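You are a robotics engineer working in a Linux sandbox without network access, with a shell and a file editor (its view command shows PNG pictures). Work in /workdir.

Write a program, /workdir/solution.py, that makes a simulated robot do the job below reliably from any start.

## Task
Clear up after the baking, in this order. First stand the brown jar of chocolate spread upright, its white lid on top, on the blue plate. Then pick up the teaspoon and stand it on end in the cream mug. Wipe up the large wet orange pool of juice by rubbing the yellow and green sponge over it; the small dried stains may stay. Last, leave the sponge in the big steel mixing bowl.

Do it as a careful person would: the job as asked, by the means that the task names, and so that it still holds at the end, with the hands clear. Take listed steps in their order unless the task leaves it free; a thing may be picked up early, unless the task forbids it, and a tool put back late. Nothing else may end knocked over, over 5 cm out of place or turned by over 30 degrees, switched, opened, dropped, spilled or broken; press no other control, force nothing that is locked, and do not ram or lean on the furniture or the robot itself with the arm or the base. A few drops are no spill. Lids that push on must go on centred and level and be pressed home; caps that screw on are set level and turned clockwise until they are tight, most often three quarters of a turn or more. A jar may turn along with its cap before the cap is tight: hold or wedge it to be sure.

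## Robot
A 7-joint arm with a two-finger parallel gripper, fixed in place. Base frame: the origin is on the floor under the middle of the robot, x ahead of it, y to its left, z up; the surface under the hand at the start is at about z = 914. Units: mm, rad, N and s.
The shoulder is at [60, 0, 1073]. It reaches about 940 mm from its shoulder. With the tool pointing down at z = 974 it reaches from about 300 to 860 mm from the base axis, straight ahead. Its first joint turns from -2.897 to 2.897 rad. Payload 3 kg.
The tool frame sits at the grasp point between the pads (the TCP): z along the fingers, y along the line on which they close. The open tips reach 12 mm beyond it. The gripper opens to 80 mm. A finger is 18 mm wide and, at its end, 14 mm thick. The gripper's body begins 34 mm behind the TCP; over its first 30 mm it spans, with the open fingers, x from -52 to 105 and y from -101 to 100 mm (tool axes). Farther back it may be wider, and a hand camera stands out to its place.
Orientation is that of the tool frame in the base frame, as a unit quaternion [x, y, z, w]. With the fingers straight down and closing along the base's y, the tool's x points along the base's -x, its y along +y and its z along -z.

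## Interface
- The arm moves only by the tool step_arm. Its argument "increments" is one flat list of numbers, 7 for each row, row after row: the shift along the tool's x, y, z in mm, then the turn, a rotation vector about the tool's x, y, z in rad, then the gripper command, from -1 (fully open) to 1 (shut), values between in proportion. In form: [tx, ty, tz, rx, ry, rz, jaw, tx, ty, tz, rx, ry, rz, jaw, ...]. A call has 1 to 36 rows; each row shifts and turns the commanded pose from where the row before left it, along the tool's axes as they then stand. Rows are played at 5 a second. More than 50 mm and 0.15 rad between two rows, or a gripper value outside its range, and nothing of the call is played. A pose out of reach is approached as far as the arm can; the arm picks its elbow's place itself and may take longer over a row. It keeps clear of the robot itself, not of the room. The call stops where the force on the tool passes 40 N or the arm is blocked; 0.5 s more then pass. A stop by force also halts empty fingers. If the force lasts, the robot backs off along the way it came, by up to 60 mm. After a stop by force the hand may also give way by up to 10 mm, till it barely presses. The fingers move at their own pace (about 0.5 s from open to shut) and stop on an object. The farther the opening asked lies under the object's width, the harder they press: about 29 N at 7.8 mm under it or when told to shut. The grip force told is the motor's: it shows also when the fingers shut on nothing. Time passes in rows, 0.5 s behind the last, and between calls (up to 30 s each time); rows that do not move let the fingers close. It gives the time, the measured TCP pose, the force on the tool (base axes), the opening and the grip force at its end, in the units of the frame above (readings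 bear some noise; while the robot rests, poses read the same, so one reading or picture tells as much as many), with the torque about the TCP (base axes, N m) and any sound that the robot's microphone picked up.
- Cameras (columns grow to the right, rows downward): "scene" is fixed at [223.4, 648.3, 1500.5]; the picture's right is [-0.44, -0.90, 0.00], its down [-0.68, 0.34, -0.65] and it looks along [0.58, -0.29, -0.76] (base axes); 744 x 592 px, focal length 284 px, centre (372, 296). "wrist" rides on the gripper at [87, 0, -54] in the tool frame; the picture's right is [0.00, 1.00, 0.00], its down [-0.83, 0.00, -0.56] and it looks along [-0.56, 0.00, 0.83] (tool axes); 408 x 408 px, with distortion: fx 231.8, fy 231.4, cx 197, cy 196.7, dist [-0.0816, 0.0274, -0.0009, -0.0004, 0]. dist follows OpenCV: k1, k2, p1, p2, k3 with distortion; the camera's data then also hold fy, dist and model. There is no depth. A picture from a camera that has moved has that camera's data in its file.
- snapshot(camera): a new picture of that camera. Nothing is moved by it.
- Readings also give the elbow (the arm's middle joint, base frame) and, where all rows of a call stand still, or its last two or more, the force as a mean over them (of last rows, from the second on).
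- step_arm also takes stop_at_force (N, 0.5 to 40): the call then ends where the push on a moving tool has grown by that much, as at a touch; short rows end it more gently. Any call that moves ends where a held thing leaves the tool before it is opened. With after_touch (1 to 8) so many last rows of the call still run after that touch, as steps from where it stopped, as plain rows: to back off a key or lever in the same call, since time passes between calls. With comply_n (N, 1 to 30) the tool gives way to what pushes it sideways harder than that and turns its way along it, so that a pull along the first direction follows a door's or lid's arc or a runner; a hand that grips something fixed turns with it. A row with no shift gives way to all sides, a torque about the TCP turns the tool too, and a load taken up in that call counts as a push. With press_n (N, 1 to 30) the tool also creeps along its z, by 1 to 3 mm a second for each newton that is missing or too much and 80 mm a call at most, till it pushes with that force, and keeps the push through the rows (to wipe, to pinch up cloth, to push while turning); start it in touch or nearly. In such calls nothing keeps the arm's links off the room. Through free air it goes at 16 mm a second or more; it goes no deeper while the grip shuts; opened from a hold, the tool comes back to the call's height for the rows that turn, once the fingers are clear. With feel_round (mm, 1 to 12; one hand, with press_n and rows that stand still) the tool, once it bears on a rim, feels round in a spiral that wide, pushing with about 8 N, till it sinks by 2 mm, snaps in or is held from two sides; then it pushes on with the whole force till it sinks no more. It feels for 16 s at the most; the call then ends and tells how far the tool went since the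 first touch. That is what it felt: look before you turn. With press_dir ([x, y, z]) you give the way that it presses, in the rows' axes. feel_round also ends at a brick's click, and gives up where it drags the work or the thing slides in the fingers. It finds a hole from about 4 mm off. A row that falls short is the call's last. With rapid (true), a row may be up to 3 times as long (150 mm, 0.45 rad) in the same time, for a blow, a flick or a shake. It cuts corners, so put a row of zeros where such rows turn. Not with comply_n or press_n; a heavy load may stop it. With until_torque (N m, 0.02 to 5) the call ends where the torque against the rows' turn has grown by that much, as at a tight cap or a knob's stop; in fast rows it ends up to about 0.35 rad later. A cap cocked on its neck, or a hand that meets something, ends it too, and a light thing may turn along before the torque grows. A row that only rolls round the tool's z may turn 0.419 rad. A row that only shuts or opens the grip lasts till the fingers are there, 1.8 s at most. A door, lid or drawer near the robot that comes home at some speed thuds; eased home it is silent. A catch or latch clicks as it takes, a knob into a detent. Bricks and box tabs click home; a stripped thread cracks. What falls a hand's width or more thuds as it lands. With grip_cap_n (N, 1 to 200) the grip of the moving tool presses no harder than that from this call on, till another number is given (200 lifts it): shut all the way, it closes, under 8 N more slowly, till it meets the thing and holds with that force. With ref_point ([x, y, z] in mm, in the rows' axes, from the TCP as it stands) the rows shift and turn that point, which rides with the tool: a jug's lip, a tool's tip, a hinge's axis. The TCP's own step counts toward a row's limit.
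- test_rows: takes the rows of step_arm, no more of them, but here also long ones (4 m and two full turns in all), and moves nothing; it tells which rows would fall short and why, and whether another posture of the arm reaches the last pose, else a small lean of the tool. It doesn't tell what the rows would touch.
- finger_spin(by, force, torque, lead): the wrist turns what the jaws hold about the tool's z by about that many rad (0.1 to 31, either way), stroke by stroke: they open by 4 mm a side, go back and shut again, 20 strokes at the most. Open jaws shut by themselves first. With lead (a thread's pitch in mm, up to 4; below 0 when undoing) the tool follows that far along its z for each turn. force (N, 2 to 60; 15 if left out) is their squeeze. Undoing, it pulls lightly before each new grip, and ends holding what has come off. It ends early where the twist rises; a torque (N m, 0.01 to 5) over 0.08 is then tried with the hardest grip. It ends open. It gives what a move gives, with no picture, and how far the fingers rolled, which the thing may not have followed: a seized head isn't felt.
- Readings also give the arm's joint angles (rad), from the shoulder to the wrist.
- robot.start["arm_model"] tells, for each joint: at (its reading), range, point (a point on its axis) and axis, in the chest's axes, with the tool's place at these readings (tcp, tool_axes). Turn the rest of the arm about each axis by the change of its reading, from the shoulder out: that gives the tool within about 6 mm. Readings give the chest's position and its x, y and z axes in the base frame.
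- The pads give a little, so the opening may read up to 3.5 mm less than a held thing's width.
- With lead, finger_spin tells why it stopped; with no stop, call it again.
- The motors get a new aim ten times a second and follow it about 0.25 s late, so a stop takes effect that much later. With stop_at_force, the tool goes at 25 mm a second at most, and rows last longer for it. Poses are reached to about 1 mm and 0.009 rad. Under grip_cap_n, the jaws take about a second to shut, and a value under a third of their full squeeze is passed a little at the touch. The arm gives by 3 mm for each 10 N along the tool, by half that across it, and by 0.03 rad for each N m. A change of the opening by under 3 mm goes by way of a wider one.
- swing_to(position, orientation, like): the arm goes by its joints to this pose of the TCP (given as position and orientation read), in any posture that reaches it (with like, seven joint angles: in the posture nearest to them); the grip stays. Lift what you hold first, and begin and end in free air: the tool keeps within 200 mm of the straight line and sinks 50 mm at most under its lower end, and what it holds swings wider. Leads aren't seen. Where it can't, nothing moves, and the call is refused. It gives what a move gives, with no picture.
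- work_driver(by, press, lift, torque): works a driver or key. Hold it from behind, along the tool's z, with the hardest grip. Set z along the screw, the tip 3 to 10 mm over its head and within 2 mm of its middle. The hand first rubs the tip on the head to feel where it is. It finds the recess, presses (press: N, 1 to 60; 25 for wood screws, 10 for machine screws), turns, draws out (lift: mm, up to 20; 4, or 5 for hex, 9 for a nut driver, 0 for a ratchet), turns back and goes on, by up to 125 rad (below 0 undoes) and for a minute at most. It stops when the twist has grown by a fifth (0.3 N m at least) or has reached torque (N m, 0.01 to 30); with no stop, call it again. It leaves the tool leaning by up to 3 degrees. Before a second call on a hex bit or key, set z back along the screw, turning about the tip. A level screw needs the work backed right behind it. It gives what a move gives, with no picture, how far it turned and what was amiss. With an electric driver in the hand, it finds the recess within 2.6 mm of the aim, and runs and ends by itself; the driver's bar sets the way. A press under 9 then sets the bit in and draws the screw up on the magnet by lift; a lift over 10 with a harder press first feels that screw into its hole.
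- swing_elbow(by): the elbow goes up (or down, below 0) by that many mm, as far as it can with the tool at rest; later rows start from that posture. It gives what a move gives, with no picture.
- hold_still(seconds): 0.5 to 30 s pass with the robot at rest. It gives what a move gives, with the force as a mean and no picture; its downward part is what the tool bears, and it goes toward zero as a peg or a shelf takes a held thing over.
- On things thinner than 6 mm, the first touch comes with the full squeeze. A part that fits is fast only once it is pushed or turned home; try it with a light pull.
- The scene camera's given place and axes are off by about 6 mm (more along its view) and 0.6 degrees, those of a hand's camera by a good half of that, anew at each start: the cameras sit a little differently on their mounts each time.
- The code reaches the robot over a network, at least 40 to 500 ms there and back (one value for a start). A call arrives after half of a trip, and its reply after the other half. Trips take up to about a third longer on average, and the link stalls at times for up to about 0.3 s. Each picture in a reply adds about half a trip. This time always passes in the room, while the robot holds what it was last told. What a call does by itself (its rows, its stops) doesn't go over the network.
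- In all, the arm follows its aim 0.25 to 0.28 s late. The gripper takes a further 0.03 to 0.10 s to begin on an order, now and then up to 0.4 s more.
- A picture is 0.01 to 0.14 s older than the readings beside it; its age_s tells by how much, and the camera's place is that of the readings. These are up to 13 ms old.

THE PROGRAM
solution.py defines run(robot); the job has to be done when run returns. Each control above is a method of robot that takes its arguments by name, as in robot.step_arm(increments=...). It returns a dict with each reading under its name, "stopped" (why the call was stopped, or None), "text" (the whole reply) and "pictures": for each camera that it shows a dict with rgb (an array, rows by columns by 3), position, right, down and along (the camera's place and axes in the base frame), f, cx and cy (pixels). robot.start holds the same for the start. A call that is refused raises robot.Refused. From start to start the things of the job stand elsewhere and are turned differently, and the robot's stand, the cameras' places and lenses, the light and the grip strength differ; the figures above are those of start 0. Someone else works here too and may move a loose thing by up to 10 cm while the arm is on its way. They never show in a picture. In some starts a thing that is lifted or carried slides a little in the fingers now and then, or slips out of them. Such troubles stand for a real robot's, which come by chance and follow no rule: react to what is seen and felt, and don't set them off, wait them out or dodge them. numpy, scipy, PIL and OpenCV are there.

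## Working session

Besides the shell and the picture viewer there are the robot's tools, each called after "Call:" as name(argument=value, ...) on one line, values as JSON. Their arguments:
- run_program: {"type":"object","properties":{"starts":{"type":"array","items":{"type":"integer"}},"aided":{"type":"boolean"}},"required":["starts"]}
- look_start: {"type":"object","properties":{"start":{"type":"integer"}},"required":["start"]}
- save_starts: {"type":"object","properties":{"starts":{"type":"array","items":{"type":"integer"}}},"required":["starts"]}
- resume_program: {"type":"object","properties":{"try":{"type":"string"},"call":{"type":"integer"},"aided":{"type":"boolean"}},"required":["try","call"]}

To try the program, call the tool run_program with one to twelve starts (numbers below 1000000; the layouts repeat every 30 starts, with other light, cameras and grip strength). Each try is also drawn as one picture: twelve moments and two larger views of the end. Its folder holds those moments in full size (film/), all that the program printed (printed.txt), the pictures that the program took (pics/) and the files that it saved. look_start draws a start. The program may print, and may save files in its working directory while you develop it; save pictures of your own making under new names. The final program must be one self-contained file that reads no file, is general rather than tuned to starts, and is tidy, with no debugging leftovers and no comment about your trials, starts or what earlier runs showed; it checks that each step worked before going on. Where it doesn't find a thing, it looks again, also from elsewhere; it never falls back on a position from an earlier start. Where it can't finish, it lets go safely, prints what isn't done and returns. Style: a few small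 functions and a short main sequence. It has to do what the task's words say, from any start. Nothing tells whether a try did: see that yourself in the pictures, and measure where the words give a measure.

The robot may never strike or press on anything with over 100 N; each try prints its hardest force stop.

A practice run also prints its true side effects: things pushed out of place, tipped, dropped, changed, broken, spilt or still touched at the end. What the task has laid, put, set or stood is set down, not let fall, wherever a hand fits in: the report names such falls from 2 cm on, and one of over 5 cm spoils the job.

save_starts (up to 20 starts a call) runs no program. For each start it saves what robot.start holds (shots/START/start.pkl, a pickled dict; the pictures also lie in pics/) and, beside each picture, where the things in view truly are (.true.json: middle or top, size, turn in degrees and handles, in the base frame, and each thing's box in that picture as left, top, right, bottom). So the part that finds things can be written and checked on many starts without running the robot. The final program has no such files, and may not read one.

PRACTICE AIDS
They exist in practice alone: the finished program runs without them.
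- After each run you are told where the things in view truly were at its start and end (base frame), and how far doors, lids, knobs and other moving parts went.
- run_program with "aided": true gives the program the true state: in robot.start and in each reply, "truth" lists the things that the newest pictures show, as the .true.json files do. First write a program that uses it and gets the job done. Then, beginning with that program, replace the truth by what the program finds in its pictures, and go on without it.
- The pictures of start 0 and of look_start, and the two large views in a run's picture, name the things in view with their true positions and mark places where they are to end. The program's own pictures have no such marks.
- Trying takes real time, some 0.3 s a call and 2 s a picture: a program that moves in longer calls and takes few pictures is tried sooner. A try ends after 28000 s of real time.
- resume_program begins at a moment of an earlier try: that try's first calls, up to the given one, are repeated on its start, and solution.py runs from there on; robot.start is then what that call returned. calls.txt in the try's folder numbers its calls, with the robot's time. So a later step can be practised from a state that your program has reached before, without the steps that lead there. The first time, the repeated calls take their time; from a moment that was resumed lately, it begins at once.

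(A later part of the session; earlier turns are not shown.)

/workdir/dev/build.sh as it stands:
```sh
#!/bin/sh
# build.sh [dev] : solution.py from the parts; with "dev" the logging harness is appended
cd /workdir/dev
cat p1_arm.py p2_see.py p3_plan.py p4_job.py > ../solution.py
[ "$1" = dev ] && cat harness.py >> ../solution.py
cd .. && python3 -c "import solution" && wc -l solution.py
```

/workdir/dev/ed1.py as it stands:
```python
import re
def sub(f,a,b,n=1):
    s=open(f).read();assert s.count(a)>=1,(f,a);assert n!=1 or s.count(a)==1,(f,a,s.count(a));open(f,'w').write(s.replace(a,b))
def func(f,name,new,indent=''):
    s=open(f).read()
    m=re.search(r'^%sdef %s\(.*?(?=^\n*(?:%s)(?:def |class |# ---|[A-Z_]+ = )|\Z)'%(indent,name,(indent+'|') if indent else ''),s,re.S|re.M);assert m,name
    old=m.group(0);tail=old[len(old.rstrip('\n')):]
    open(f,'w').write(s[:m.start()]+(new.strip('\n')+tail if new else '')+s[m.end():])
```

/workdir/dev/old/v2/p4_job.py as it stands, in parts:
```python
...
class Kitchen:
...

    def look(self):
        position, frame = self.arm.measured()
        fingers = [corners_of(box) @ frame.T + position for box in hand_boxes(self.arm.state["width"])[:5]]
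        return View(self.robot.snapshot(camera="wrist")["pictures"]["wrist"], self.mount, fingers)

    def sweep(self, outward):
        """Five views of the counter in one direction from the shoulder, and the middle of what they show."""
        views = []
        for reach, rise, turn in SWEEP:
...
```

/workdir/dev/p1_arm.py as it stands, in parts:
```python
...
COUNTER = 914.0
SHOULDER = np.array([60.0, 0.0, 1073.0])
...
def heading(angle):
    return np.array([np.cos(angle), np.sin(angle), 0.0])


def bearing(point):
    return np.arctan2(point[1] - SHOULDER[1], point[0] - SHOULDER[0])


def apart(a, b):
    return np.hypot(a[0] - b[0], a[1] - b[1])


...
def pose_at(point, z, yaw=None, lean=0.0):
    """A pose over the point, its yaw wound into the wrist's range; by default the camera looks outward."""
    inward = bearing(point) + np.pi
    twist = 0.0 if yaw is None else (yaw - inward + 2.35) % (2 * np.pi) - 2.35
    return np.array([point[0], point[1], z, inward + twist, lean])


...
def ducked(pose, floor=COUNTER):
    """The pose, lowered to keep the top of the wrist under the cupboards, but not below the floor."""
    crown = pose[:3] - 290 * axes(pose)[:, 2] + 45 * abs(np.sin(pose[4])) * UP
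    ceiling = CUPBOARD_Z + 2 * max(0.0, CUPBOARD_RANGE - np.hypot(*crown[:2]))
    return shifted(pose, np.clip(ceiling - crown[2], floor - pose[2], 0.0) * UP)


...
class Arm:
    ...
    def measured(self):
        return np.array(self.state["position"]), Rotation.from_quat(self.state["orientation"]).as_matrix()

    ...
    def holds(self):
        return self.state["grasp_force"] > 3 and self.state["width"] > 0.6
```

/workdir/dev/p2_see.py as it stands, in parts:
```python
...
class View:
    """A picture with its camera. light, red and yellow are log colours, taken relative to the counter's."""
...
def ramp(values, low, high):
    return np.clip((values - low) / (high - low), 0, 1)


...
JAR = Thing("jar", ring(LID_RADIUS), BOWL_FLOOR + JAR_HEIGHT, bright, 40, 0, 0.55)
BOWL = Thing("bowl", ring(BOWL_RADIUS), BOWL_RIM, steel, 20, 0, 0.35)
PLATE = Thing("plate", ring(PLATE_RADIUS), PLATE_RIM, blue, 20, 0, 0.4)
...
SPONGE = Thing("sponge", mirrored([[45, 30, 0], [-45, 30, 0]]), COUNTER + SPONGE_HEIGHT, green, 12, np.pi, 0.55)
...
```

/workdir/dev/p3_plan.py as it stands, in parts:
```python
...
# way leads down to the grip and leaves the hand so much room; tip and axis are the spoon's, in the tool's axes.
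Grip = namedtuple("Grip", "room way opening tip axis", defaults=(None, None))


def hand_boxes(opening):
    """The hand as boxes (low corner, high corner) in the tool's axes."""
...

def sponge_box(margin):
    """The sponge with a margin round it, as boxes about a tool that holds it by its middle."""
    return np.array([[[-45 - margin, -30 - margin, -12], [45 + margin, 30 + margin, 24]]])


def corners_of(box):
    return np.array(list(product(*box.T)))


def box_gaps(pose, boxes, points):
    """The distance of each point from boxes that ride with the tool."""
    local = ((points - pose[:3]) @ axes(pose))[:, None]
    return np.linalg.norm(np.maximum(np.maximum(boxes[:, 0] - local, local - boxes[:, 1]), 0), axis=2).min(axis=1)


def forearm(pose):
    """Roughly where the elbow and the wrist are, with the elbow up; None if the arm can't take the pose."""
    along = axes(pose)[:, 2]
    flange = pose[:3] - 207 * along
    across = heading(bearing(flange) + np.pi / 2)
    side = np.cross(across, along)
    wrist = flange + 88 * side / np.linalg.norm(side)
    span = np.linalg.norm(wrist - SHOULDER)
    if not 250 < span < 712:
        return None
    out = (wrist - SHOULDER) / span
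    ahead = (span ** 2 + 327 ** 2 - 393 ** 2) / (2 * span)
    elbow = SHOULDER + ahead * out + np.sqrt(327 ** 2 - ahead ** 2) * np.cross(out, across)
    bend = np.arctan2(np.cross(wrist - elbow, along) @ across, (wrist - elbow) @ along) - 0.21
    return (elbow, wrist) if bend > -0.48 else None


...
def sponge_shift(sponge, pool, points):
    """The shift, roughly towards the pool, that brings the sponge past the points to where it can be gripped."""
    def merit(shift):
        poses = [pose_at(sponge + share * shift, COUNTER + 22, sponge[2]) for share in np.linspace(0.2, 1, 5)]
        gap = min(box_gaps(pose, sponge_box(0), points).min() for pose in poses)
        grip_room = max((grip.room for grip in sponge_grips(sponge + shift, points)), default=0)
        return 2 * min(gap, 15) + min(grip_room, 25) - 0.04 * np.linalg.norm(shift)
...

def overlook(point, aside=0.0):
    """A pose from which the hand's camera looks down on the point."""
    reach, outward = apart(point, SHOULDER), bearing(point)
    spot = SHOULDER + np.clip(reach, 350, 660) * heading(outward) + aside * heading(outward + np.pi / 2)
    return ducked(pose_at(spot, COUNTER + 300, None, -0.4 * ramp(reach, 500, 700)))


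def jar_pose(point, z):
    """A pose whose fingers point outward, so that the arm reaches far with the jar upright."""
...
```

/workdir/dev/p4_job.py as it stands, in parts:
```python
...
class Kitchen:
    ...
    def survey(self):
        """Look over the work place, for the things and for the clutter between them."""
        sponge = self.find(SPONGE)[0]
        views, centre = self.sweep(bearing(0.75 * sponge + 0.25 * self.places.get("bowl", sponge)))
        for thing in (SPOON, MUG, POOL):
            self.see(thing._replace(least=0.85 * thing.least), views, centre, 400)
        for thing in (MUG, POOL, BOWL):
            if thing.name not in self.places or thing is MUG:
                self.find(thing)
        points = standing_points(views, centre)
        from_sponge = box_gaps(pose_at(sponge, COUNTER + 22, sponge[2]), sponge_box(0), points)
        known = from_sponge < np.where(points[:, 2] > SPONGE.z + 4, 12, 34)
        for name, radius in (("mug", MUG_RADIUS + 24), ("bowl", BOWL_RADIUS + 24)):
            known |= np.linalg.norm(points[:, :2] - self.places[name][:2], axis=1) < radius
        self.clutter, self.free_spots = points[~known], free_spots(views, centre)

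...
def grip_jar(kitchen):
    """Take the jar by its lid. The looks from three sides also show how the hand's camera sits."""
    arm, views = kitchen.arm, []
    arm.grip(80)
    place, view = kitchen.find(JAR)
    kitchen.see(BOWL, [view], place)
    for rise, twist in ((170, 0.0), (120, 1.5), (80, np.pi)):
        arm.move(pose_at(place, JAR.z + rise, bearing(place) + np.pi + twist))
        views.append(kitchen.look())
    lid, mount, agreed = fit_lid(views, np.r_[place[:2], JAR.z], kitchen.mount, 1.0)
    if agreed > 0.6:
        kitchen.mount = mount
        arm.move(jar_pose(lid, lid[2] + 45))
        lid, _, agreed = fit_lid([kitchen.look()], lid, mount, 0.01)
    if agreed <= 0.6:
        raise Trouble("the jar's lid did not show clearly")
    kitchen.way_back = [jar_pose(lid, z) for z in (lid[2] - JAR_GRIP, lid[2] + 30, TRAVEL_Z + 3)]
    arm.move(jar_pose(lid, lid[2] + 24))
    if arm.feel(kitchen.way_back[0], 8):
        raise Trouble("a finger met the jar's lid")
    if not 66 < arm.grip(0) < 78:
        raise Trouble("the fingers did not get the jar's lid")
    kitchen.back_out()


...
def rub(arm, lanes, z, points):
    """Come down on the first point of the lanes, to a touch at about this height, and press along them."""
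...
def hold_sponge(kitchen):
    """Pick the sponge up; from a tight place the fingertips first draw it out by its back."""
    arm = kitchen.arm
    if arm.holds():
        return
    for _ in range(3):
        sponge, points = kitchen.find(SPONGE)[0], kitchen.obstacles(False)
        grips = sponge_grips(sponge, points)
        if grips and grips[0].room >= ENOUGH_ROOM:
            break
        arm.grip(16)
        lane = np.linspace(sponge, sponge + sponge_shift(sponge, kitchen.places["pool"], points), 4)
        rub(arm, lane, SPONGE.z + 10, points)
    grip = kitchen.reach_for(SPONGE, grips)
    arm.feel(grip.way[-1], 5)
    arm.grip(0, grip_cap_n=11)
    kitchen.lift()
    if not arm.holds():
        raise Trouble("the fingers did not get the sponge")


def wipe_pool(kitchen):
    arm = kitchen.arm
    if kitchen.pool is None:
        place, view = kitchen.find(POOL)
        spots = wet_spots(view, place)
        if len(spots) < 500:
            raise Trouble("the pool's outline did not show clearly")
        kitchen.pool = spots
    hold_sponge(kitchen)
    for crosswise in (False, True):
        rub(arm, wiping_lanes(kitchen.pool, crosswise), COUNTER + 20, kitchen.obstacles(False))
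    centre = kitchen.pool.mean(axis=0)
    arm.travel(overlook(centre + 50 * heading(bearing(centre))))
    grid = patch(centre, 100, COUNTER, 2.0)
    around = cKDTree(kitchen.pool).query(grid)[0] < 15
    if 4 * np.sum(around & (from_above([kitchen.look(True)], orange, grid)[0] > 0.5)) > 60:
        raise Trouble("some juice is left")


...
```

View /workdir/dev/m.png

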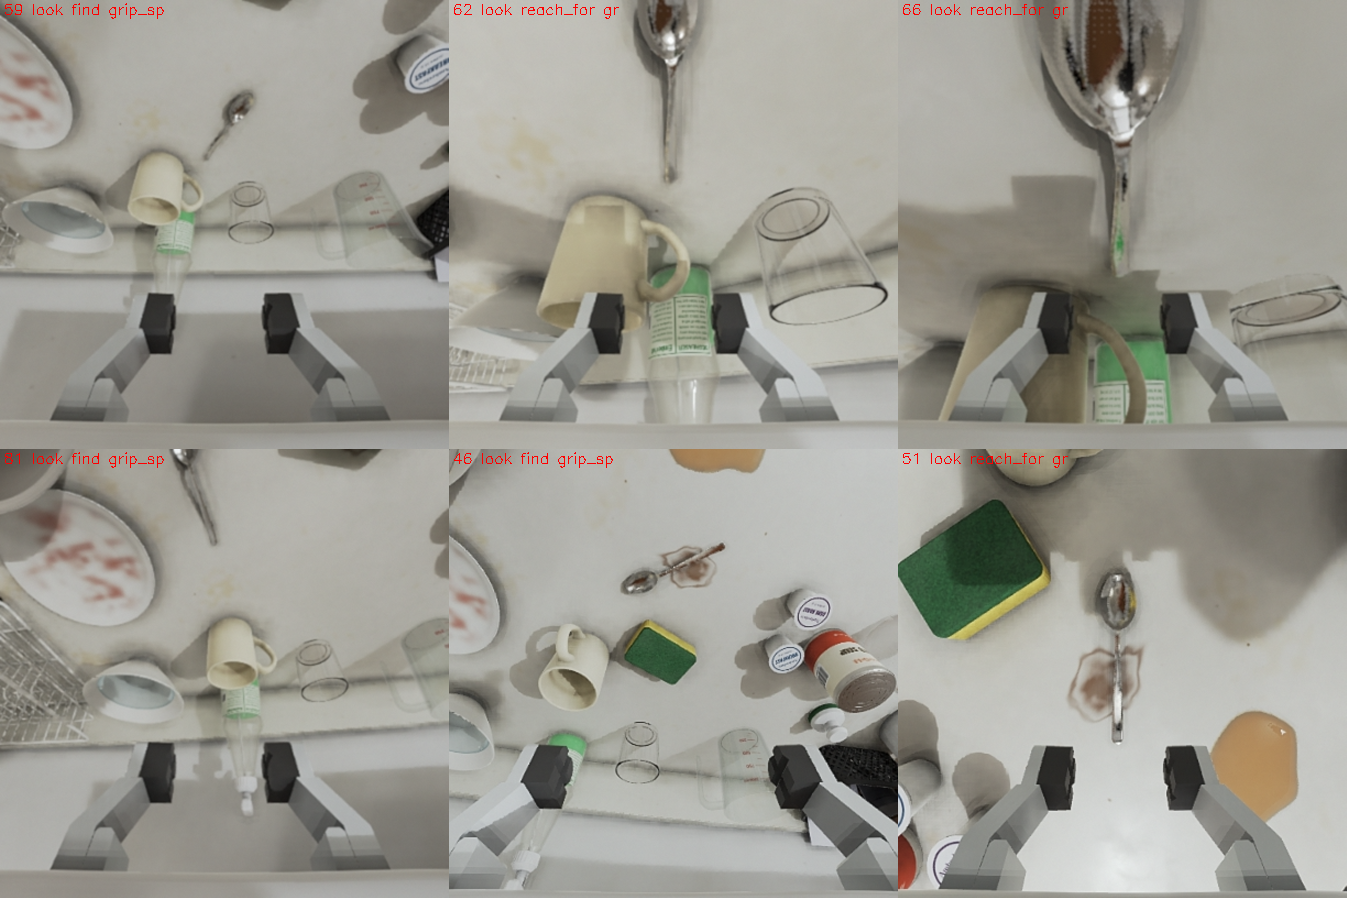

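```bash
cd /workdir/dev; cat > e5.py <<'E'
from ed1 import *
func('p3_plan.py','overlook','''
def overlook(point, aside=0.0):
    """A pose from which the hand's camera looks down on the point."""
    reach, outward = apart(point, SHOULDER), bearing(point)
    far = ramp(reach, 560, 830)
    spot = SHOULDER + (np.clip(reach, 350, 560) + 100 * far) * heading(outward) + aside * heading(outward + np.pi / 2)
    return ducked(pose_at(spot, COUNTER + 300, None, -0.4 * far))
''')
f='p4_job.py'
func(f,'look','''
    def look(self):
        """A view from the hand; what the fingers or a sponge between them hide is masked."""
        (position, frame), width = self.arm.measured(), self.arm.state["width"]
        boxes = [*hand_boxes(width)[:5], *([SPONGE_BOX * 1.35] if self.arm.holds() and 15 < width < 60 else [])]
        in_front = [corners_of(box) @ frame.T + position for box in boxes]
        return View(self.robot.snapshot(camera="wrist")["pictures"]["wrist"], self.mount, in_front)
''','    ')
sub(f,'kitchen.look(True)','kitchen.look()')
func('p3_plan.py','sponge_box','')
sub('p3_plan.py','''Grip = namedtuple("Grip", "room way opening tip axis", defaults=(None, None))
''','''Grip = namedtuple("Grip", "room way opening tip axis", defaults=(None, None))

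SPONGE_BOX = np.array([[-45, -30, -10], [45, 30, 22]])    # about a tool that holds it by its middle
''')
sub('p3_plan.py','''def forearm(pose):''','''def sponge_gaps(sponge, points):
    """The distance of each point from the sponge, as it lies at a place (x, y, yaw)."""
    return box_gaps(pose_at(sponge, COUNTER + 22, sponge[2]), SPONGE_BOX[None], points)


def forearm(pose):''')
sub('p3_plan.py','''        poses = [pose_at(sponge + share * shift, COUNTER + 22, sponge[2]) for share in np.linspace(0.2, 1, 5)]
        gap = min(box_gaps(pose, sponge_box(0), points).min() for pose in poses)
''','''        gap = min(sponge_gaps(sponge + share * shift, points).min() for share in np.linspace(0.2, 1, 5))
''')
sub(f,'''        from_sponge = box_gaps(pose_at(sponge, COUNTER + 22, sponge[2]), sponge_box(0), points)
        known = from_sponge < np.where(''','''        known = sponge_gaps(sponge, points) < np.where(''')
sub(f,'''        lane = np.linspace(sponge, sponge + sponge_shift(sponge, kitchen.places["pool"], points), 4)
        rub(arm, lane, SPONGE.z + 10, points)
''','''        kitchen.places["sponge"] = sponge + sponge_shift(sponge, kitchen.places["pool"], points)
        rub(arm, np.linspace(sponge, kitchen.places["sponge"], 4), SPONGE.z + 10, points)
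''')
sub('p2_see.py','steel, 20, 0, 0.35)','steel, 20, 0, 0.28)')
E
python3 e5.py; sed -n 1,32p p3_plan.py; ./build.sh dev
```

```text
# ---------------------------------------------------------------- planning

# way leads down to the grip and leaves the hand so much room; tip and axis are the spoon's, in the tool's axes.
Grip = namedtuple("Grip", "room way opening tip axis", defaults=(None, None))

SPONGE_BOX = np.array([[-45, -30, -10], [45, 30, 22]])    # about a tool that holds it by its middle


def hand_boxes(opening):
    """The hand as boxes (low corner, high corner) in the tool's axes."""
    gap = opening / 2
    return np.array([
        [[-10, gap, -8], [10, gap + 16, 12]], [[-10, -gap - 16, -8], [10, -gap, 12]],
        [[-11, gap, -34], [11, gap + 28, -8]], [[-11, -gap - 28, -34], [11, -gap, -8]],
        [[-22, -102, -60], [22, 102, -34]], [[-32, -104, -105], [32, 104, -60]],
        [[-53, -30, -105], [-30, 30, -55]], [[72, -18, -88], [112, 18, -48]],
        [[30, -10, -125], [95, 10, -72]], [[-55, -55, -290], [55, 55, -105]]], float)




def corners_of(box):
    return np.array(list(product(*box.T)))


def box_gaps(pose, boxes, points):
    """The distance of each point from boxes that ride with the tool."""
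    local = ((points - pose[:3]) @ axes(pose))[:, None]
    return np.linalg.norm(np.maximum(np.maximum(boxes[:, 0] - local, local - boxes[:, 1]), 0), axis=2).min(axis=1)

1193 solution.py
```

Call:
run_program(starts=[129,130,131,132,133,134,135,136,137,138,139,140], aided=true)

```text
start 129: the program ran to its end; ended at 313 s after 156 calls; force stops 0; side effects: none; picture: runs/014_start129/film.png
truly, at the start (base frame, mm): choc spread jar middle [523.0, 141.0, 973.0], turned -45.0 degrees; side plate middle [759.0, -134.0, 924.0], turned -8.0 degrees; teaspoon middle [503.0, 384.0, 921.0], turned 68.0 degrees; mug middle [549.0, 574.0, 961.0], turned -167.0 degrees; sponge middle [360.0, 525.0, 930.0]; steel mixing bowl middle [523.0, 141.0, 976.0], turned -45.0 degrees; pod jar lid middle [177.0, 728.0, 1028.0], turned 17.0 degrees; can lid middle [276.0, 686.0, 1024.0], turned -45.0 degrees
truly, at the end (base frame, mm): choc spread jar middle [761.0, -135.0, 975.0], turned -73.0 degrees; side plate middle [759.0, -134.0, 924.0], turned -8.0 degrees; teaspoon middle [584.0, 594.0, 986.0], turned -133.0 degrees; mug middle [549.0, 574.0, 961.0], turned -167.0 degrees; sponge middle [516.0, 138.0, 935.0]; steel mixing bowl middle [523.0, 141.0, 976.0], turned -45.0 degrees; side plate middle [721.0, 283.0, 924.0], turned -45.0 degrees; lid middle [761.0, -135.0, 1024.0], turned -73.0 degrees
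truly, parts that move: coffee drawer slides from 0 (shut) to 380 (open) mm: 0 at the start, 0 to 0 on the way, 0 at the end; degreaser trigger turns from 0 (shut) to 22 (open) degrees: -0 at the start, -0 to -0 on the way, -0 at the end
All done.
t 311.9 calls 156

start 130: the program ran to its end; ended at 388 s after 179 calls; force stops 0; side effects: none; picture: runs/014_start130/film.png
truly, at the start (base frame, mm): choc spread jar middle [453.0, 212.0, 973.0], turned -45.0 degrees; side plate middle [665.0, -66.0, 924.0], turned -115.0 degrees; teaspoon middle [459.0, 524.0, 921.0], turned 153.0 degrees; mug middle [620.0, 605.0, 961.0], turned 93.0 degrees; sponge middle [276.0, 533.0, 930.0]; steel mixing bowl middle [453.0, 212.0, 976.0], turned -45.0 degrees; lid middle [453.0, 212.0, 1021.0], turned -45.0 degrees; coffee pod middle [219.0, 651.0, 936.0], turned -45.0 degrees; can lid middle [205.0, 757.0, 1024.0], turned -45.0 degrees; coffee pod middle [272.0, 704.0, 936.0], turned -5.0 degrees; food can middle [205.0, 757.0, 968.0], turned -45.0 degrees
truly, at the end (base frame, mm): choc spread jar middle [664.0, -65.0, 975.0], turned -79.0 degrees; side plate middle [665.0, -66.0, 924.0], turned -115.0 degrees; mug middle [620.0, 605.0, 961.0], turned 93.0 degrees; sponge middle [451.0, 210.0, 934.0]; steel mixing bowl middle [453.0, 212.0, 976.0], turned -45.0 degrees; side plate middle [651.0, 354.0, 924.0], turned -45.0 degrees; lid middle [664.0, -65.0, 1024.0], turned -79.0 degrees
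truly, parts that move: coffee drawer slides from 0 (shut) to 380 (open) mm: 0 at the start, 0 to 0 on the way, 0 at the end; utensil drawer slides from 0 (shut) to 380 (open) mm: 0 at the start, 0 to 0 on the way, 0 at the end
stand_spoon_in_mug: the spoon is no longer under the hand
All done.
t 387.0 calls 179

start 131: the program ran to its end; ended at 235 s after 127 calls; force stops 0; side effects: none; picture: runs/014_start131/film.png
truly, at the start (base frame, mm): choc spread jar middle [488.0, 177.0, 973.0], turned -45.0 degrees; side plate middle [663.0, -63.0, 924.0], turned 81.0 degrees; teaspoon middle [307.0, 535.0, 921.0], turned -131.0 degrees; mug middle [676.0, 566.0, 961.0], turned 16.0 degrees; sponge middle [426.0, 393.0, 930.0]; steel mixing bowl middle [488.0, 177.0, 976.0], turned -45.0 degrees; lid middle [488.0, 177.0, 1021.0], turned -45.0 degrees
truly, at the end (base frame, mm): choc spread jar middle [663.0, -63.0, 975.0], turned -73.0 degrees; side plate middle [663.0, -63.0, 924.0], turned 81.0 degrees; teaspoon middle [679.0, 575.0, 986.0], turned -136.0 degrees; mug middle [676.0, 566.0, 961.0], turned 16.0 degrees; sponge middle [489.0, 175.0, 934.0]; steel mixing bowl middle [488.0, 177.0, 976.0], turned -45.0 degrees; lid middle [663.0, -63.0, 1024.0], turned -73.0 degrees; side plate middle [686.0, 318.0, 924.0], turned -45.0 degrees
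truly, parts that move: coffee drawer slides from 0 (shut) to 380 (open) mm: 0 at the start, 0 to 0 on the way, 0 at the end; utensil drawer slides from 0 (shut) to 380 (open) mm: 0 at the start, 0 to 0 on the way, 0 at the end
stand_spoon_in_mug: the spoon is no longer under the hand
All done.
t 234.7 calls 127

start 132: the program ran to its end; ended at 1132 s after 759 calls; force stops 0; side effects: spoon was dropped, not set down; top sponge was laid on the spill, not wiped over it; picture: runs/014_start132/film.png
truly, at the start (base frame, mm): choc spread jar middle [417.0, 177.0, 973.0], turned -45.0 degrees; side plate middle [611.0, -55.0, 924.0], turned 54.0 degrees; teaspoon middle [359.0, 398.0, 921.0], turned -99.0 degrees; mug middle [599.0, 599.0, 961.0], turned -112.0 degrees; sponge middle [251.0, 517.0, 930.0]; steel mixing bowl middle [417.0, 177.0, 976.0], turned -45.0 degrees; lid middle [417.0, 177.0, 1021.0], turned -45.0 degrees
truly, at the end (base frame, mm): choc spread jar middle [614.0, -56.0, 975.0], turned -78.0 degrees; side plate middle [611.0, -55.0, 924.0], turned 54.0 degrees; teaspoon middle [188.0, 318.0, 922.0], turned -130.0 degrees; mug middle [599.0, 599.0, 961.0], turned -112.0 degrees; sponge middle [251.0, 517.0, 930.0]; steel mixing bowl middle [417.0, 177.0, 976.0], turned -45.0 degrees
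truly, parts that move: coffee drawer slides from 0 (shut) to 380 (open) mm: 0 at the start, 0 to 0 on the way, 0 at the end
stand_spoon_in_mug: the arm stopped in a swing (the held thing left the tool; the commanded pose is now the measured one)
stand_spoon_in_mug: the arm stopped on its way (stopped in row 14: the held thing left the tool; the commanded pose is now the measured one)
stand_spoon_in_mug: the spoon is nowhere to be seen
stand_spoon_in_mug: the spoon is nowhere to be seen
stand_spoon_in_mug: the spoon is nowhere to be seen
stand_spoon_in_mug: the spoon is nowhere to be seen
stand_spoon_in_mug: the spoon is nowhere to be seen
stand_spoon_in_mug: the spoon is nowhere to be seen
stand_spoon_in_mug: the spoon is nowhere to be seen
stand_spoon_in_mug: the spoon is nowhere to be seen
stand_spoon_in_mug: the spoon is nowhere to be seen
stand_spoon_in_mug: the spoon is nowhere to be seen
Not done: stand spoon in mug, wipe pool, leave sponge in bowl
t 1131.7 calls 759

start 133: the program ran to its end; ended at 316 s after 162 calls; force stops 0; side effects: none; picture: runs/014_start133/film.png
truly, at the start (base frame, mm): choc spread jar middle [488.0, 177.0, 973.0], turned -45.0 degrees; side plate middle [629.0, -70.0, 924.0], turned 135.0 degrees; teaspoon middle [499.0, 470.0, 921.0], turned -68.0 degrees; mug middle [637.0, 501.0, 961.0], turned -131.0 degrees; sponge middle [459.0, 624.0, 930.0]; steel mixing bowl middle [488.0, 177.0, 976.0], turned -45.0 degrees; lid middle [488.0, 177.0, 1021.0], turned -45.0 degrees
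truly, at the end (base frame, mm): choc spread jar middle [629.0, -71.0, 975.0], turned -78.0 degrees; side plate middle [629.0, -70.0, 924.0], turned 135.0 degrees; teaspoon middle [672.0, 524.0, 986.0], turned -152.0 degrees; mug middle [637.0, 501.0, 961.0], turned -131.0 degrees; sponge middle [490.0, 177.0, 934.0]; steel mixing bowl middle [488.0, 177.0, 976.0], turned -45.0 degrees; lid middle [629.0, -71.0, 1024.0], turned -78.0 degrees; side plate middle [686.0, 318.0, 924.0], turned -45.0 degrees
truly, parts that move: coffee drawer slides from 0 (shut) to 380 (open) mm: 0 at the start, 0 to 0 on the way, 0 at the end; degreaser trigger turns from 0 (shut) to 22 (open) degrees: -0 at the start, -0 to -0 on the way, -0 at the end; utensil drawer slides from 0 (shut) to 380 (open) mm: 0 at the start, 0 to 0 on the way, 0 at the end
stand_jar_on_plate: the arm stopped on its way (stopped in row 6: the held thing left the tool; the commanded pose is now the measured one)
stand_spoon_in_mug: the arm stopped on its way (stopped in row 7: the held thing left the tool; the commanded pose is now the measured one)
All done.
t 315.4 calls 162

start 134: the program ran to its end; ended at 1223 s after 794 calls; force stops 0; side effects: top sponge is still touched; picture: runs/014_start134/film.png
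truly, at the start (base frame, mm): choc spread jar middle [470.0, -220.0, 973.0], turned -90.0 degrees; side plate middle [446.0, -556.0, 924.0], turned 179.0 degrees; teaspoon middle [583.0, 0.0, 921.0], turned -102.0 degrees; mug middle [856.0, -36.0, 961.0], turned 20.0 degrees; sponge middle [693.0, 97.0, 930.0]; steel mixing bowl middle [470.0, -220.0, 976.0], turned -90.0 degrees; lid middle [470.0, -220.0, 1021.0], turned -90.0 degrees
truly, at the end (base frame, mm): choc spread jar middle [444.0, -556.0, 975.0], turned -117.0 degrees; side plate middle [446.0, -556.0, 924.0], turned 179.0 degrees; teaspoon middle [860.0, -45.0, 985.0], turned 176.0 degrees; mug middle [856.0, -36.0, 961.0], turned 20.0 degrees; sponge middle [47.0, 432.0, 1217.0]; steel mixing bowl middle [470.0, -220.0, 976.0], turned -90.0 degrees
truly, parts that move: degreaser trigger turns from 0 (shut) to 22 (open) degrees: -0 at the start, -0 to -0 on the way, -0 at the end; utensil drawer slides from 0 (shut) to 380 (open) mm: 0 at the start, 0 to 0 on the way, 0 at the end
leave_sponge_in_bowl: the arm stopped on its way (stopped in row 4: the arm was blocked; the commanded pose is now the measured one)
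leave_sponge_in_bowl: it found no way there; nothing moved
leave_sponge_in_bowl: the arm stopped on its way (stopped in row 4: the arm was blocked; the commanded pose is now the measured one)
leave_sponge_in_bowl: the bowl is nowhere to be seen
leave_sponge_in_bowl: it found no way there; nothing moved
leave_sponge_in_bowl: the bowl is nowhere to be seen
leave_sponge_in_bowl: the arm stopped on its way (stopped in row 4: the arm was blocked (forearm on the robot's body); the commanded pose is now the measured one)
leave_sponge_in_bowl: the bowl is nowhere to be seen
leave_sponge_in_bowl: it found no way there; nothing moved
leave_sponge_in_bowl: it found no way there; nothing moved
leave_sponge_in_bowl: it found no way there; nothing moved
leave_sponge_in_bowl: it found no way there; nothing moved
Not done: leave sponge in bowl
t 1222.5 calls 794

start 135: the program ran to its end; ended at 168 s after 99 calls; force stops 0; side effects: top sponge was laid on the spill, not wiped over it; picture: runs/014_start135/film.png
truly, at the start (base frame, mm): choc spread jar middle [523.0, 212.0, 973.0], turned -45.0 degrees; side plate middle [701.0, -59.0, 924.0], turned 33.0 degrees; teaspoon middle [537.0, 438.0, 921.0], turned -50.0 degrees; mug middle [635.0, 587.0, 961.0], turned 25.0 degrees; sponge middle [460.0, 576.0, 930.0]; steel mixing bowl middle [523.0, 212.0, 976.0], turned -45.0 degrees; lid middle [523.0, 212.0, 1021.0], turned -45.0 degrees
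truly, at the end (base frame, mm): choc spread jar middle [702.0, -58.0, 975.0], turned -75.0 degrees; side plate middle [701.0, -59.0, 924.0], turned 33.0 degrees; teaspoon middle [638.0, 592.0, 986.0], turned -138.0 degrees; mug middle [635.0, 587.0, 961.0], turned 25.0 degrees; sponge middle [460.0, 576.0, 930.0]; steel mixing bowl middle [520.0, 209.0, 976.0], turned -39.0 degrees; coffee pod middle [290.0, 651.0, 936.0], turned -45.0 degrees; side plate middle [721.0, 354.0, 924.0], turned -45.0 degrees; coffee pod middle [343.0, 704.0, 936.0], turned -5.0 degrees; can lid middle [276.0, 757.0, 1024.0], turned -45.0 degrees; food can middle [276.0, 757.0, 968.0], turned -45.0 degrees
truly, parts that move: coffee drawer slides from 0 (shut) to 380 (open) mm: 0 at the start, 0 to 0 on the way, 0 at the end; degreaser trigger turns from 0 (shut) to 22 (open) degrees: -0 at the start, -0 to -0 on the way, -0 at the end
stand_spoon_in_mug: the arm stopped on its way (out of reach)
stand_spoon_in_mug: the arm stopped on its way (out of reach)
stand_spoon_in_mug: the arm stopped on its way (out of reach)
stand_spoon_in_mug: the arm stopped on its way (out of reach)
stand_spoon_in_mug: the arm stopped on its way (out of reach)
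stand_spoon_in_mug: the arm stopped on its way (out of reach)
stand_spoon_in_mug: the arm stopped on its way (out of reach)
stand_spoon_in_mug: the arm stopped on its way (out of reach)
stand_spoon_in_mug: the arm stopped on its way (out of reach)
stand_spoon_in_mug: the arm stopped on its way (out of reach)
stand_spoon_in_mug: the arm stopped on its way (out of reach)
stand_spoon_in_mug: the arm stopped on its way (out of reach)
Not done: stand spoon in mug, wipe pool, leave sponge in bowl
t 167.8 calls 99

start 136: the program ran to its end; ended at 496 s after 236 calls; force stops 0; side effects: none; picture: runs/014_start136/film.png
truly, at the start (base frame, mm): choc spread jar middle [417.0, 318.0, 973.0], turned -45.0 degrees; side plate middle [637.0, 16.0, 924.0], turned -45.0 degrees; teaspoon middle [321.0, 559.0, 921.0], turned 152.0 degrees; mug middle [595.0, 721.0, 961.0], turned 66.0 degrees; sponge middle [320.0, 706.0, 930.0]; steel mixing bowl middle [417.0, 318.0, 976.0], turned -45.0 degrees; coffee pod middle [184.0, 757.0, 936.0], turned -45.0 degrees; lid middle [417.0, 318.0, 1021.0], turned -45.0 degrees; can lid middle [170.0, 863.0, 1024.0], turned -45.0 degrees; coffee pod middle [237.0, 810.0, 936.0], turned -5.0 degrees; food can middle [170.0, 863.0, 968.0], turned -45.0 degrees; pod jar lid middle [71.0, 905.0, 1028.0], turned 17.0 degrees
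truly, at the end (base frame, mm): choc spread jar middle [637.0, 16.0, 975.0], turned -85.0 degrees; side plate middle [637.0, 16.0, 924.0], turned -45.0 degrees; teaspoon middle [571.0, 685.0, 987.0], turned 44.0 degrees; mug middle [595.0, 721.0, 961.0], turned 66.0 degrees; sponge middle [418.0, 317.0, 934.0]; steel mixing bowl middle [417.0, 318.0, 976.0], turned -45.0 degrees; side plate middle [615.0, 460.0, 924.0], turned -45.0 degrees; lid middle [637.0, 16.0, 1024.0], turned -85.0 degrees
truly, parts that move: coffee drawer slides from 0 (shut) to 380 (open) mm: 0 at the start, 0 to 0 on the way, 0 at the end; utensil drawer slides from 0 (shut) to 380 (open) mm: 0 at the start, 0 to 0 on the way, 0 at the end
stand_spoon_in_mug: the arm stopped on its way (stopped in row 23: the held thing left the tool; the commanded pose is now the measured one)
stand_spoon_in_mug: the arm stopped on its way (stopped in row 1: the held thing left the tool; the commanded pose is now the measured one)
stand_spoon_in_mug: the spoon's handle is not seen over the mug
All done.
t 495.4 calls 236

start 137: the program ran to its end; ended at 259 s after 130 calls; force stops 0; side effects: none; picture: runs/014_start137/film.png
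truly, at the start (base frame, mm): choc spread jar middle [470.0, -220.0, 973.0], turned -90.0 degrees; side plate middle [468.0, -533.0, 924.0], turned 15.0 degrees; teaspoon middle [582.0, 0.0, 921.0], turned -94.0 degrees; mug middle [829.0, 83.0, 961.0], turned -175.0 degrees; sponge middle [675.0, 126.0, 930.0]; steel mixing bowl middle [470.0, -220.0, 976.0], turned -90.0 degrees; lid middle [470.0, -220.0, 1021.0], turned -90.0 degrees; side plate middle [710.0, -260.0, 924.0], turned -90.0 degrees
truly, at the end (base frame, mm): choc spread jar middle [470.0, -533.0, 975.0], turned -114.0 degrees; side plate middle [468.0, -533.0, 924.0], turned 15.0 degrees; teaspoon middle [867.0, 92.0, 985.0], turned -155.0 degrees; mug middle [829.0, 83.0, 961.0], turned -175.0 degrees; sponge middle [472.0, -221.0, 934.0]; steel mixing bowl middle [470.0, -220.0, 976.0], turned -90.0 degrees; lid middle [470.0, -533.0, 1024.0], turned -114.0 degrees; side plate middle [710.0, -260.0, 924.0], turned -90.0 degrees
truly, parts that move: coffee drawer slides from 0 (shut) to 380 (open) mm: 0 at the start, 0 to 0 on the way, 0 at the end; utensil drawer slides from 0 (shut) to 380 (open) mm: 0 at the start, 0 to 0 on the way, 0 at the end; degreaser trigger turns from 0 (shut) to 22 (open) degrees: -0 at the start, -0 to -0 on the way, -0 at the end
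All done.
t 258.5 calls 130

start 138: the program ran to its end; ended at 1930 s after 1279 calls; force stops 0; side effects: none; picture: runs/014_start138/film.png
truly, at the start (base frame, mm): choc spread jar middle [453.0, 212.0, 973.0], turned -45.0 degrees; side plate middle [669.0, -45.0, 924.0], turned -158.0 degrees; teaspoon middle [450.0, 489.0, 921.0], turned -151.0 degrees; mug middle [534.0, 644.0, 961.0], turned -17.0 degrees; sponge middle [312.0, 544.0, 930.0]; steel mixing bowl middle [453.0, 212.0, 976.0], turned -45.0 degrees; can lid middle [205.0, 757.0, 1024.0], turned -45.0 degrees; pod jar lid middle [106.0, 799.0, 1028.0], turned 17.0 degrees
truly, at the end (base frame, mm): choc spread jar middle [670.0, -45.0, 975.0], turned -78.0 degrees; side plate middle [669.0, -45.0, 924.0], turned -158.0 degrees; teaspoon middle [530.0, 668.0, 985.0], turned -123.0 degrees; mug middle [534.0, 644.0, 961.0], turned -17.0 degrees; sponge middle [316.0, 538.0, 930.0]; steel mixing bowl middle [453.0, 212.0, 976.0], turned -45.0 degrees; coffee pod middle [219.0, 651.0, 936.0], turned -45.0 degrees; coffee pod middle [272.0, 704.0, 936.0], turned -5.0 degrees; can lid middle [205.0, 757.0, 1024.0], turned -45.0 degrees; food can middle [205.0, 757.0, 968.0], turned -45.0 degrees; pod jar lid middle [106.0, 799.0, 1028.0], turned 17.0 degrees; pod jar middle [106.0, 799.0, 975.0], turned 17.0 degrees; tumbler middle [580.0, 764.0, 960.0], turned -45.0 degrees; side plate middle [651.0, 354.0, 924.0], turned -45.0 degrees; degreaser bottle middle [732.0, 704.0, 1028.0], turned -45.0 degrees
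truly, parts that move: coffee drawer slides from 0 (shut) to 380 (open) mm: 0 at the start, 0 to 0 on the way, 0 at the end; degreaser trigger turns from 0 (shut) to 22 (open) degrees: -0 at the start, -0 to -0 on the way, -0 at the end; utensil drawer slides from 0 (shut) to 380 (open) mm: 0 at the start, 0 to 0 on the way, 0 at the end
leave_sponge_in_bowl: the bowl is nowhere to be seen
leave_sponge_in_bowl: the bowl is nowhere to be seen
leave_sponge_in_bowl: the bowl is nowhere to be seen
leave_sponge_in_bowl: the bowl is nowhere to be seen
leave_sponge_in_bowl: the bowl is nowhere to be seen
leave_sponge_in_bowl: the bowl is nowhere to be seen
leave_sponge_in_bowl: the bowl is nowhere to be seen
leave_sponge_in_bowl: the bowl is nowhere to be seen
leave_sponge_in_bowl: it found no way there; nothing moved
leave_sponge_in_bowl: it found no way there; nothing moved
leave_sponge_in_bowl: it found no way there; nothing moved
leave_sponge_in_bowl: it found no way there; nothing moved
Not done: leave sponge in bowl
t 1930.5 calls 1279

start 139: the program ran to its end; ended at 454 s after 237 calls; force stops 0; side effects: none; picture: runs/014_start139/film.png
truly, at the start (base frame, mm): choc spread jar middle [523.0, 212.0, 973.0], turned -45.0 degrees; side plate middle [742.0, -31.0, 924.0], turned -153.0 degrees; teaspoon middle [430.0, 560.0, 921.0], turned 6.0 degrees; mug middle [595.0, 608.0, 961.0], turned -159.0 degrees; sponge middle [224.0, 541.0, 930.0]; steel mixing bowl middle [523.0, 212.0, 976.0], turned -45.0 degrees; lid middle [523.0, 212.0, 1021.0], turned -45.0 degrees
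truly, at the end (base frame, mm): choc spread jar middle [744.0, -30.0, 975.0], turned -72.0 degrees; side plate middle [742.0, -31.0, 924.0], turned -153.0 degrees; teaspoon middle [597.0, 601.0, 988.0], turned 45.0 degrees; mug middle [596.0, 622.0, 961.0], turned -178.0 degrees; sponge middle [522.0, 213.0, 934.0]; steel mixing bowl middle [523.0, 212.0, 976.0], turned -45.0 degrees; lid middle [744.0, -30.0, 1024.0], turned -72.0 degrees; side plate middle [721.0, 354.0, 924.0], turned -45.0 degrees
truly, parts that move: coffee drawer slides from 0 (shut) to 380 (open) mm: 0 at the start, 0 to 0 on the way, 0 at the end; cutlery drawer slides from 0 (shut) to 380 (open) mm: 0 at the start, 0 to 0 on the way, 0 at the end; degreaser trigger turns from 0 (shut) to 22 (open) degrees: -0 at the start, -0 to -0 on the way, -0 at the end; utensil drawer slides from 0 (shut) to 380 (open) mm: 0 at the start, 0 to 0 on the way, 0 at the end
stand_spoon_in_mug: the spoon is no longer under the hand
stand_spoon_in_mug: the arm stopped on its way (stopped in row 12: the held thing left the tool; the commanded pose is now the measured one)
stand_spoon_in_mug: the spoon's handle is not seen over the mug
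All done.
t 453.5 calls 237

start 140: the program ran to its end; ended at 876 s after 484 calls; force stops 0; side effects: top sponge is still touched; picture: runs/014_start140/film.png
truly, at the start (base frame, mm): choc spread jar middle [346.0, 318.0, 973.0], turned -45.0 degrees; side plate middle [572.0, 80.0, 924.0], turned 24.0 degrees; teaspoon middle [247.0, 622.0, 921.0], turned 99.0 degrees; mug middle [564.0, 721.0, 961.0], turned -73.0 degrees; sponge middle [78.0, 658.0, 930.0]; steel mixing bowl middle [346.0, 318.0, 976.0], turned -45.0 degrees; lid middle [346.0, 318.0, 1021.0], turned -45.0 degrees
truly, at the end (base frame, mm): choc spread jar middle [572.0, 76.0, 975.0], turned -85.0 degrees; side plate middle [572.0, 80.0, 924.0], turned 24.0 degrees; teaspoon middle [574.0, 758.0, 986.0], turned -127.0 degrees; mug middle [564.0, 721.0, 961.0], turned -73.0 degrees; sponge middle [369.0, -319.0, 1216.0]; steel mixing bowl middle [346.0, 318.0, 976.0], turned -45.0 degrees
truly, parts that move: utensil drawer slides from 0 (shut) to 380 (open) mm: 0 at the start, 0 to 0 on the way, 0 at the end; degreaser trigger turns from 0 (shut) to 22 (open) degrees: -0 at the start, -0 to -0 on the way, -0 at the end; coffee drawer slides from 0 (shut) to 380 (open) mm: 0 at the start, 0 to 0 on the way, 0 at the end
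stand_spoon_in_mug: the arm stopped on its way (stopped in row 7: the held thing left the tool; the commanded pose is now the measured one)
leave_sponge_in_bowl: the arm stopped on its way (out of reach)
leave_sponge_in_bowl: the arm stopped on its way (out of reach)
leave_sponge_in_bowl: the bowl is nowhere to be seen
leave_sponge_in_bowl: it found no way there; nothing moved
leave_sponge_in_bowl: it found no way there; nothing moved
leave_sponge_in_bowl: it found no way there; nothing moved
leave_sponge_in_bowl: it found no way there; nothing moved
leave_sponge_in_bowl: it found no way there; nothing moved
leave_sponge_in_bowl: it found no way there; nothing moved
leave_sponge_in_bowl: it found no way there; nothing moved
leave_sponge_in_bowl: it found no way there; nothing moved
leave_sponge_in_bowl: it found no way there; nothing moved
Not done: leave sponge in bowl
t 875.3 calls 484
```

```bash
cd /workdir
grep -h "bowl" runs/014_start1{29,30,31,33,34,38,40}/spy.txt | grep "#" | grep "err [0-9]$\|match" | cut -c1-90 | head -30; for s in 134 140; do echo == $s; grep -m6 -B3 "blocked\|out of reach\|REFUSED" runs/014_start$s/spy.txt | grep -v snapshot | sed 's/ F \[[^]]*\]//' | cut -c1-200 | head -22; done
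```

```text
   # locate bowl n=1 [524.5 142.    0. ] score 0.60 err 2
   # locate bowl n=1 [524.  140.5   0. ] score 0.29 err 1
   # match bowl off [0. 0.] score 0.24
   # locate bowl n=1 [448. 212.   0.] score 0.57 err 5
   # locate bowl n=1 [452. 212.   0.] score 0.29 err 1
   # match bowl off [-2.  0.] score 0.24
   # locate bowl n=1 [490.  174.5   0. ] score 0.60 err 3
   # locate bowl n=1 [487.  175.5   0. ] score 0.29 err 2
   # match bowl off [2. 2.] score 0.23
   # locate bowl n=1 [487.5 176.5   0. ] score 0.59 err 1
   # locate bowl n=1 [489.  176.5   0. ] score 0.63 err 1
   # locate bowl n=1 [487.5 176.5   0. ] score 0.29 err 1
   # match bowl off [0. 0.] score 0.23
   # locate bowl n=1 [ 471.3  -221.98    0.  ] score 0.56 err 2
   # locate bowl n=1 [ 470.8  -220.48    0.  ] score 0.25 err 1
   # locate bowl n=1 [ 461.5 -221.     0. ] score 0.43 err 9
   # locate bowl n=1 [ 470.5 -221.     0. ] score 0.25 err 1
   # locate bowl n=1 [ 470.8  -220.48    0.  ] score 0.26 err 1
   # locate bowl n=1 [ 463.  -215.5    0. ] score 0.46 err 8
   # locate bowl n=1 [ 470.5 -220.5    0. ] score 0.24 err 1
   # locate bowl n=1 [ 470.8  -220.48    0.  ] score 0.25 err 1
   # locate bowl n=1 [ 461.5 -222.5    0. ] score 0.43 err 9
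   # locate bowl n=1 [ 470.5 -221.     0. ] score 0.25 err 1
   # locate bowl n=1 [ 470.8  -220.48    0.  ] score 0.25 err 1
   # locate bowl n=1 [ 463.  -215.5    0. ] score 0.45 err 8
   # locate bowl n=1 [ 472.  -220.5    0. ] score 0.24 err 2
   # locate bowl n=1 [ 470.8  -220.48    0.  ] score 0.25 err 1
   # locate bowl n=1 [ 461.5 -221.5    0. ] score 0.44 err 9
   # locate bowl n=1 [ 470.5 -221.5    0. ] score 0.24 err 2
   # locate bowl n=1 [ 470.8  -220.48    0.  ] score 0.26 err 1
== 134
197 step_ 302.9 [-238, 520, 1213] w 42.4 6.3 q [0.9, 0.1, 1.3, 1.7, -0.1, 1.2, 0.0] @ move travel find leave_sponge_in_bowl
   # locate bowl n=1 [-305.   460.5    0. ] score 0.08 err 1031
199 step_ 306.5 [-230, 504, 1215] w 42.4 6.5 q [2.1, -0.0, -0.0, 1.8, -0.0, 1.2, 0.0] the forearm leant on something, up to 13 N stopped in row 4: the arm was blocked; the commanded pose is now the me
   # TROUBLE the arm stopped on its way (stopped in row 4: the arm was blocked; the commanded pose is now the measured one)
200 step_ 308.1 [-228, 502, 1216] w 42.4 6.4 q [2.4, -0.1, -0.3, 1.8, -0.0, 1.2, 0.0] the forearm leant on something, up to 5 N stopped in row 3: the arm was blocked (arm near the robot's body); the c
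   # TROUBLE the arm stopped on its way (stopped in row 3: the arm was blocked (arm near the robot's body); the commanded pose is now the measured one)
--
   # locate bowl n=1 [-305.   458.5    0. ] score 0.09 err 1030
249 step_ 391.2 [47, 431, 1224] w 42.4 7.2 q [2.3, -0.5, -0.5, 2.1, -0.2, 1.5, 0.2] @ move travel sweep guesses find leave_sponge_in_bowl
250 swing_to REFUSED it found no way there; nothing moved @ swing travel sweep guesses find leave_sponge_in_bowl
--
318 step_ 500.2 [-237, 521, 1214] w 41.4 7.1 q [1.1, 0.0, 1.0, 1.7, -0.0, 1.2, 0.0] @ move travel find leave_sponge_in_bowl
   # locate bowl n=1 [-307.5  484.5    0. ] score 0.08 err 1049
320 step_ 503.5 [-225, 499, 1214] w 41.4 6.5 q [2.2, -0.1, -0.1, 1.8, -0.0, 1.2, 0.0] the forearm leant on something, up to 22 N stopped in row 4: the arm was blocked; the commanded pose is now the me
== 140
   # locate bowl n=1 [-297.5  198.5    0. ] score 0.25 err 655
236 step_ 436.8 [-53, 386, 1220] w 34.6 8.6 q [1.4, -0.5, 0.3, 2.2, 0.2, 1.4, -0.2] @ move travel find leave_sponge_in_bowl
237 step_ 440.1 [-126, 357, 1220] w 34.6 9.3 q [2.8, -0.6, -0.6, 2.2, -0.3, 1.5, 0.3] out of reach, approached as far as the arm can: row 4 (row 4: the arm would meet the robot's body; short by 11 @ m
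   # TROUBLE the arm stopped on its way (out of reach)
--
   # locate bowl n=1 [-297.5  198.5    0. ] score 0.25 err 655
323 step_ 599.5 [-52, 384, 1223] w 35.0 8.8 q [1.4, -0.6, 0.3, 2.2, 0.2, 1.4, -0.2] @ move travel find leave_sponge_in_bowl
324 step_ 602.8 [-126, 358, 1220] w 35.0 9.0 q [2.8, -0.6, -0.6, 2.2, -0.3, 1.5, 0.3] out of reach, approached as far as the arm can: row 4 (row 4: the arm would meet the robot's body; short by 11 @ m
   # TROUBLE the arm stopped on its way (out of reach)
--
   # locate bowl n=1 [ 539.  -759.5    0. ] score 0.03 err 1095
449 step_ 845.8 [357, -307, 1225] w 35.2 8.8 q [1.4, 0.6, -2.4, 2.1, 0.4, 1.5, -0.4] @ move travel sweep guesses find leave_sponge_in_bowl
450 swing_to REFUSED it found no way there; nothing moved @ swing travel sweep guesses find leave_sponge_in_bowl
451 step_ 847.6 [359, -309, 1224] w 35.2 8.7 q [1.4, 0.6, -2.4, 2.1, 0.4, 1.5, -0.4] @ move travel let_go
452 swing_to REFUSED it found no way there; nothing moved @ swing travel let_go
```

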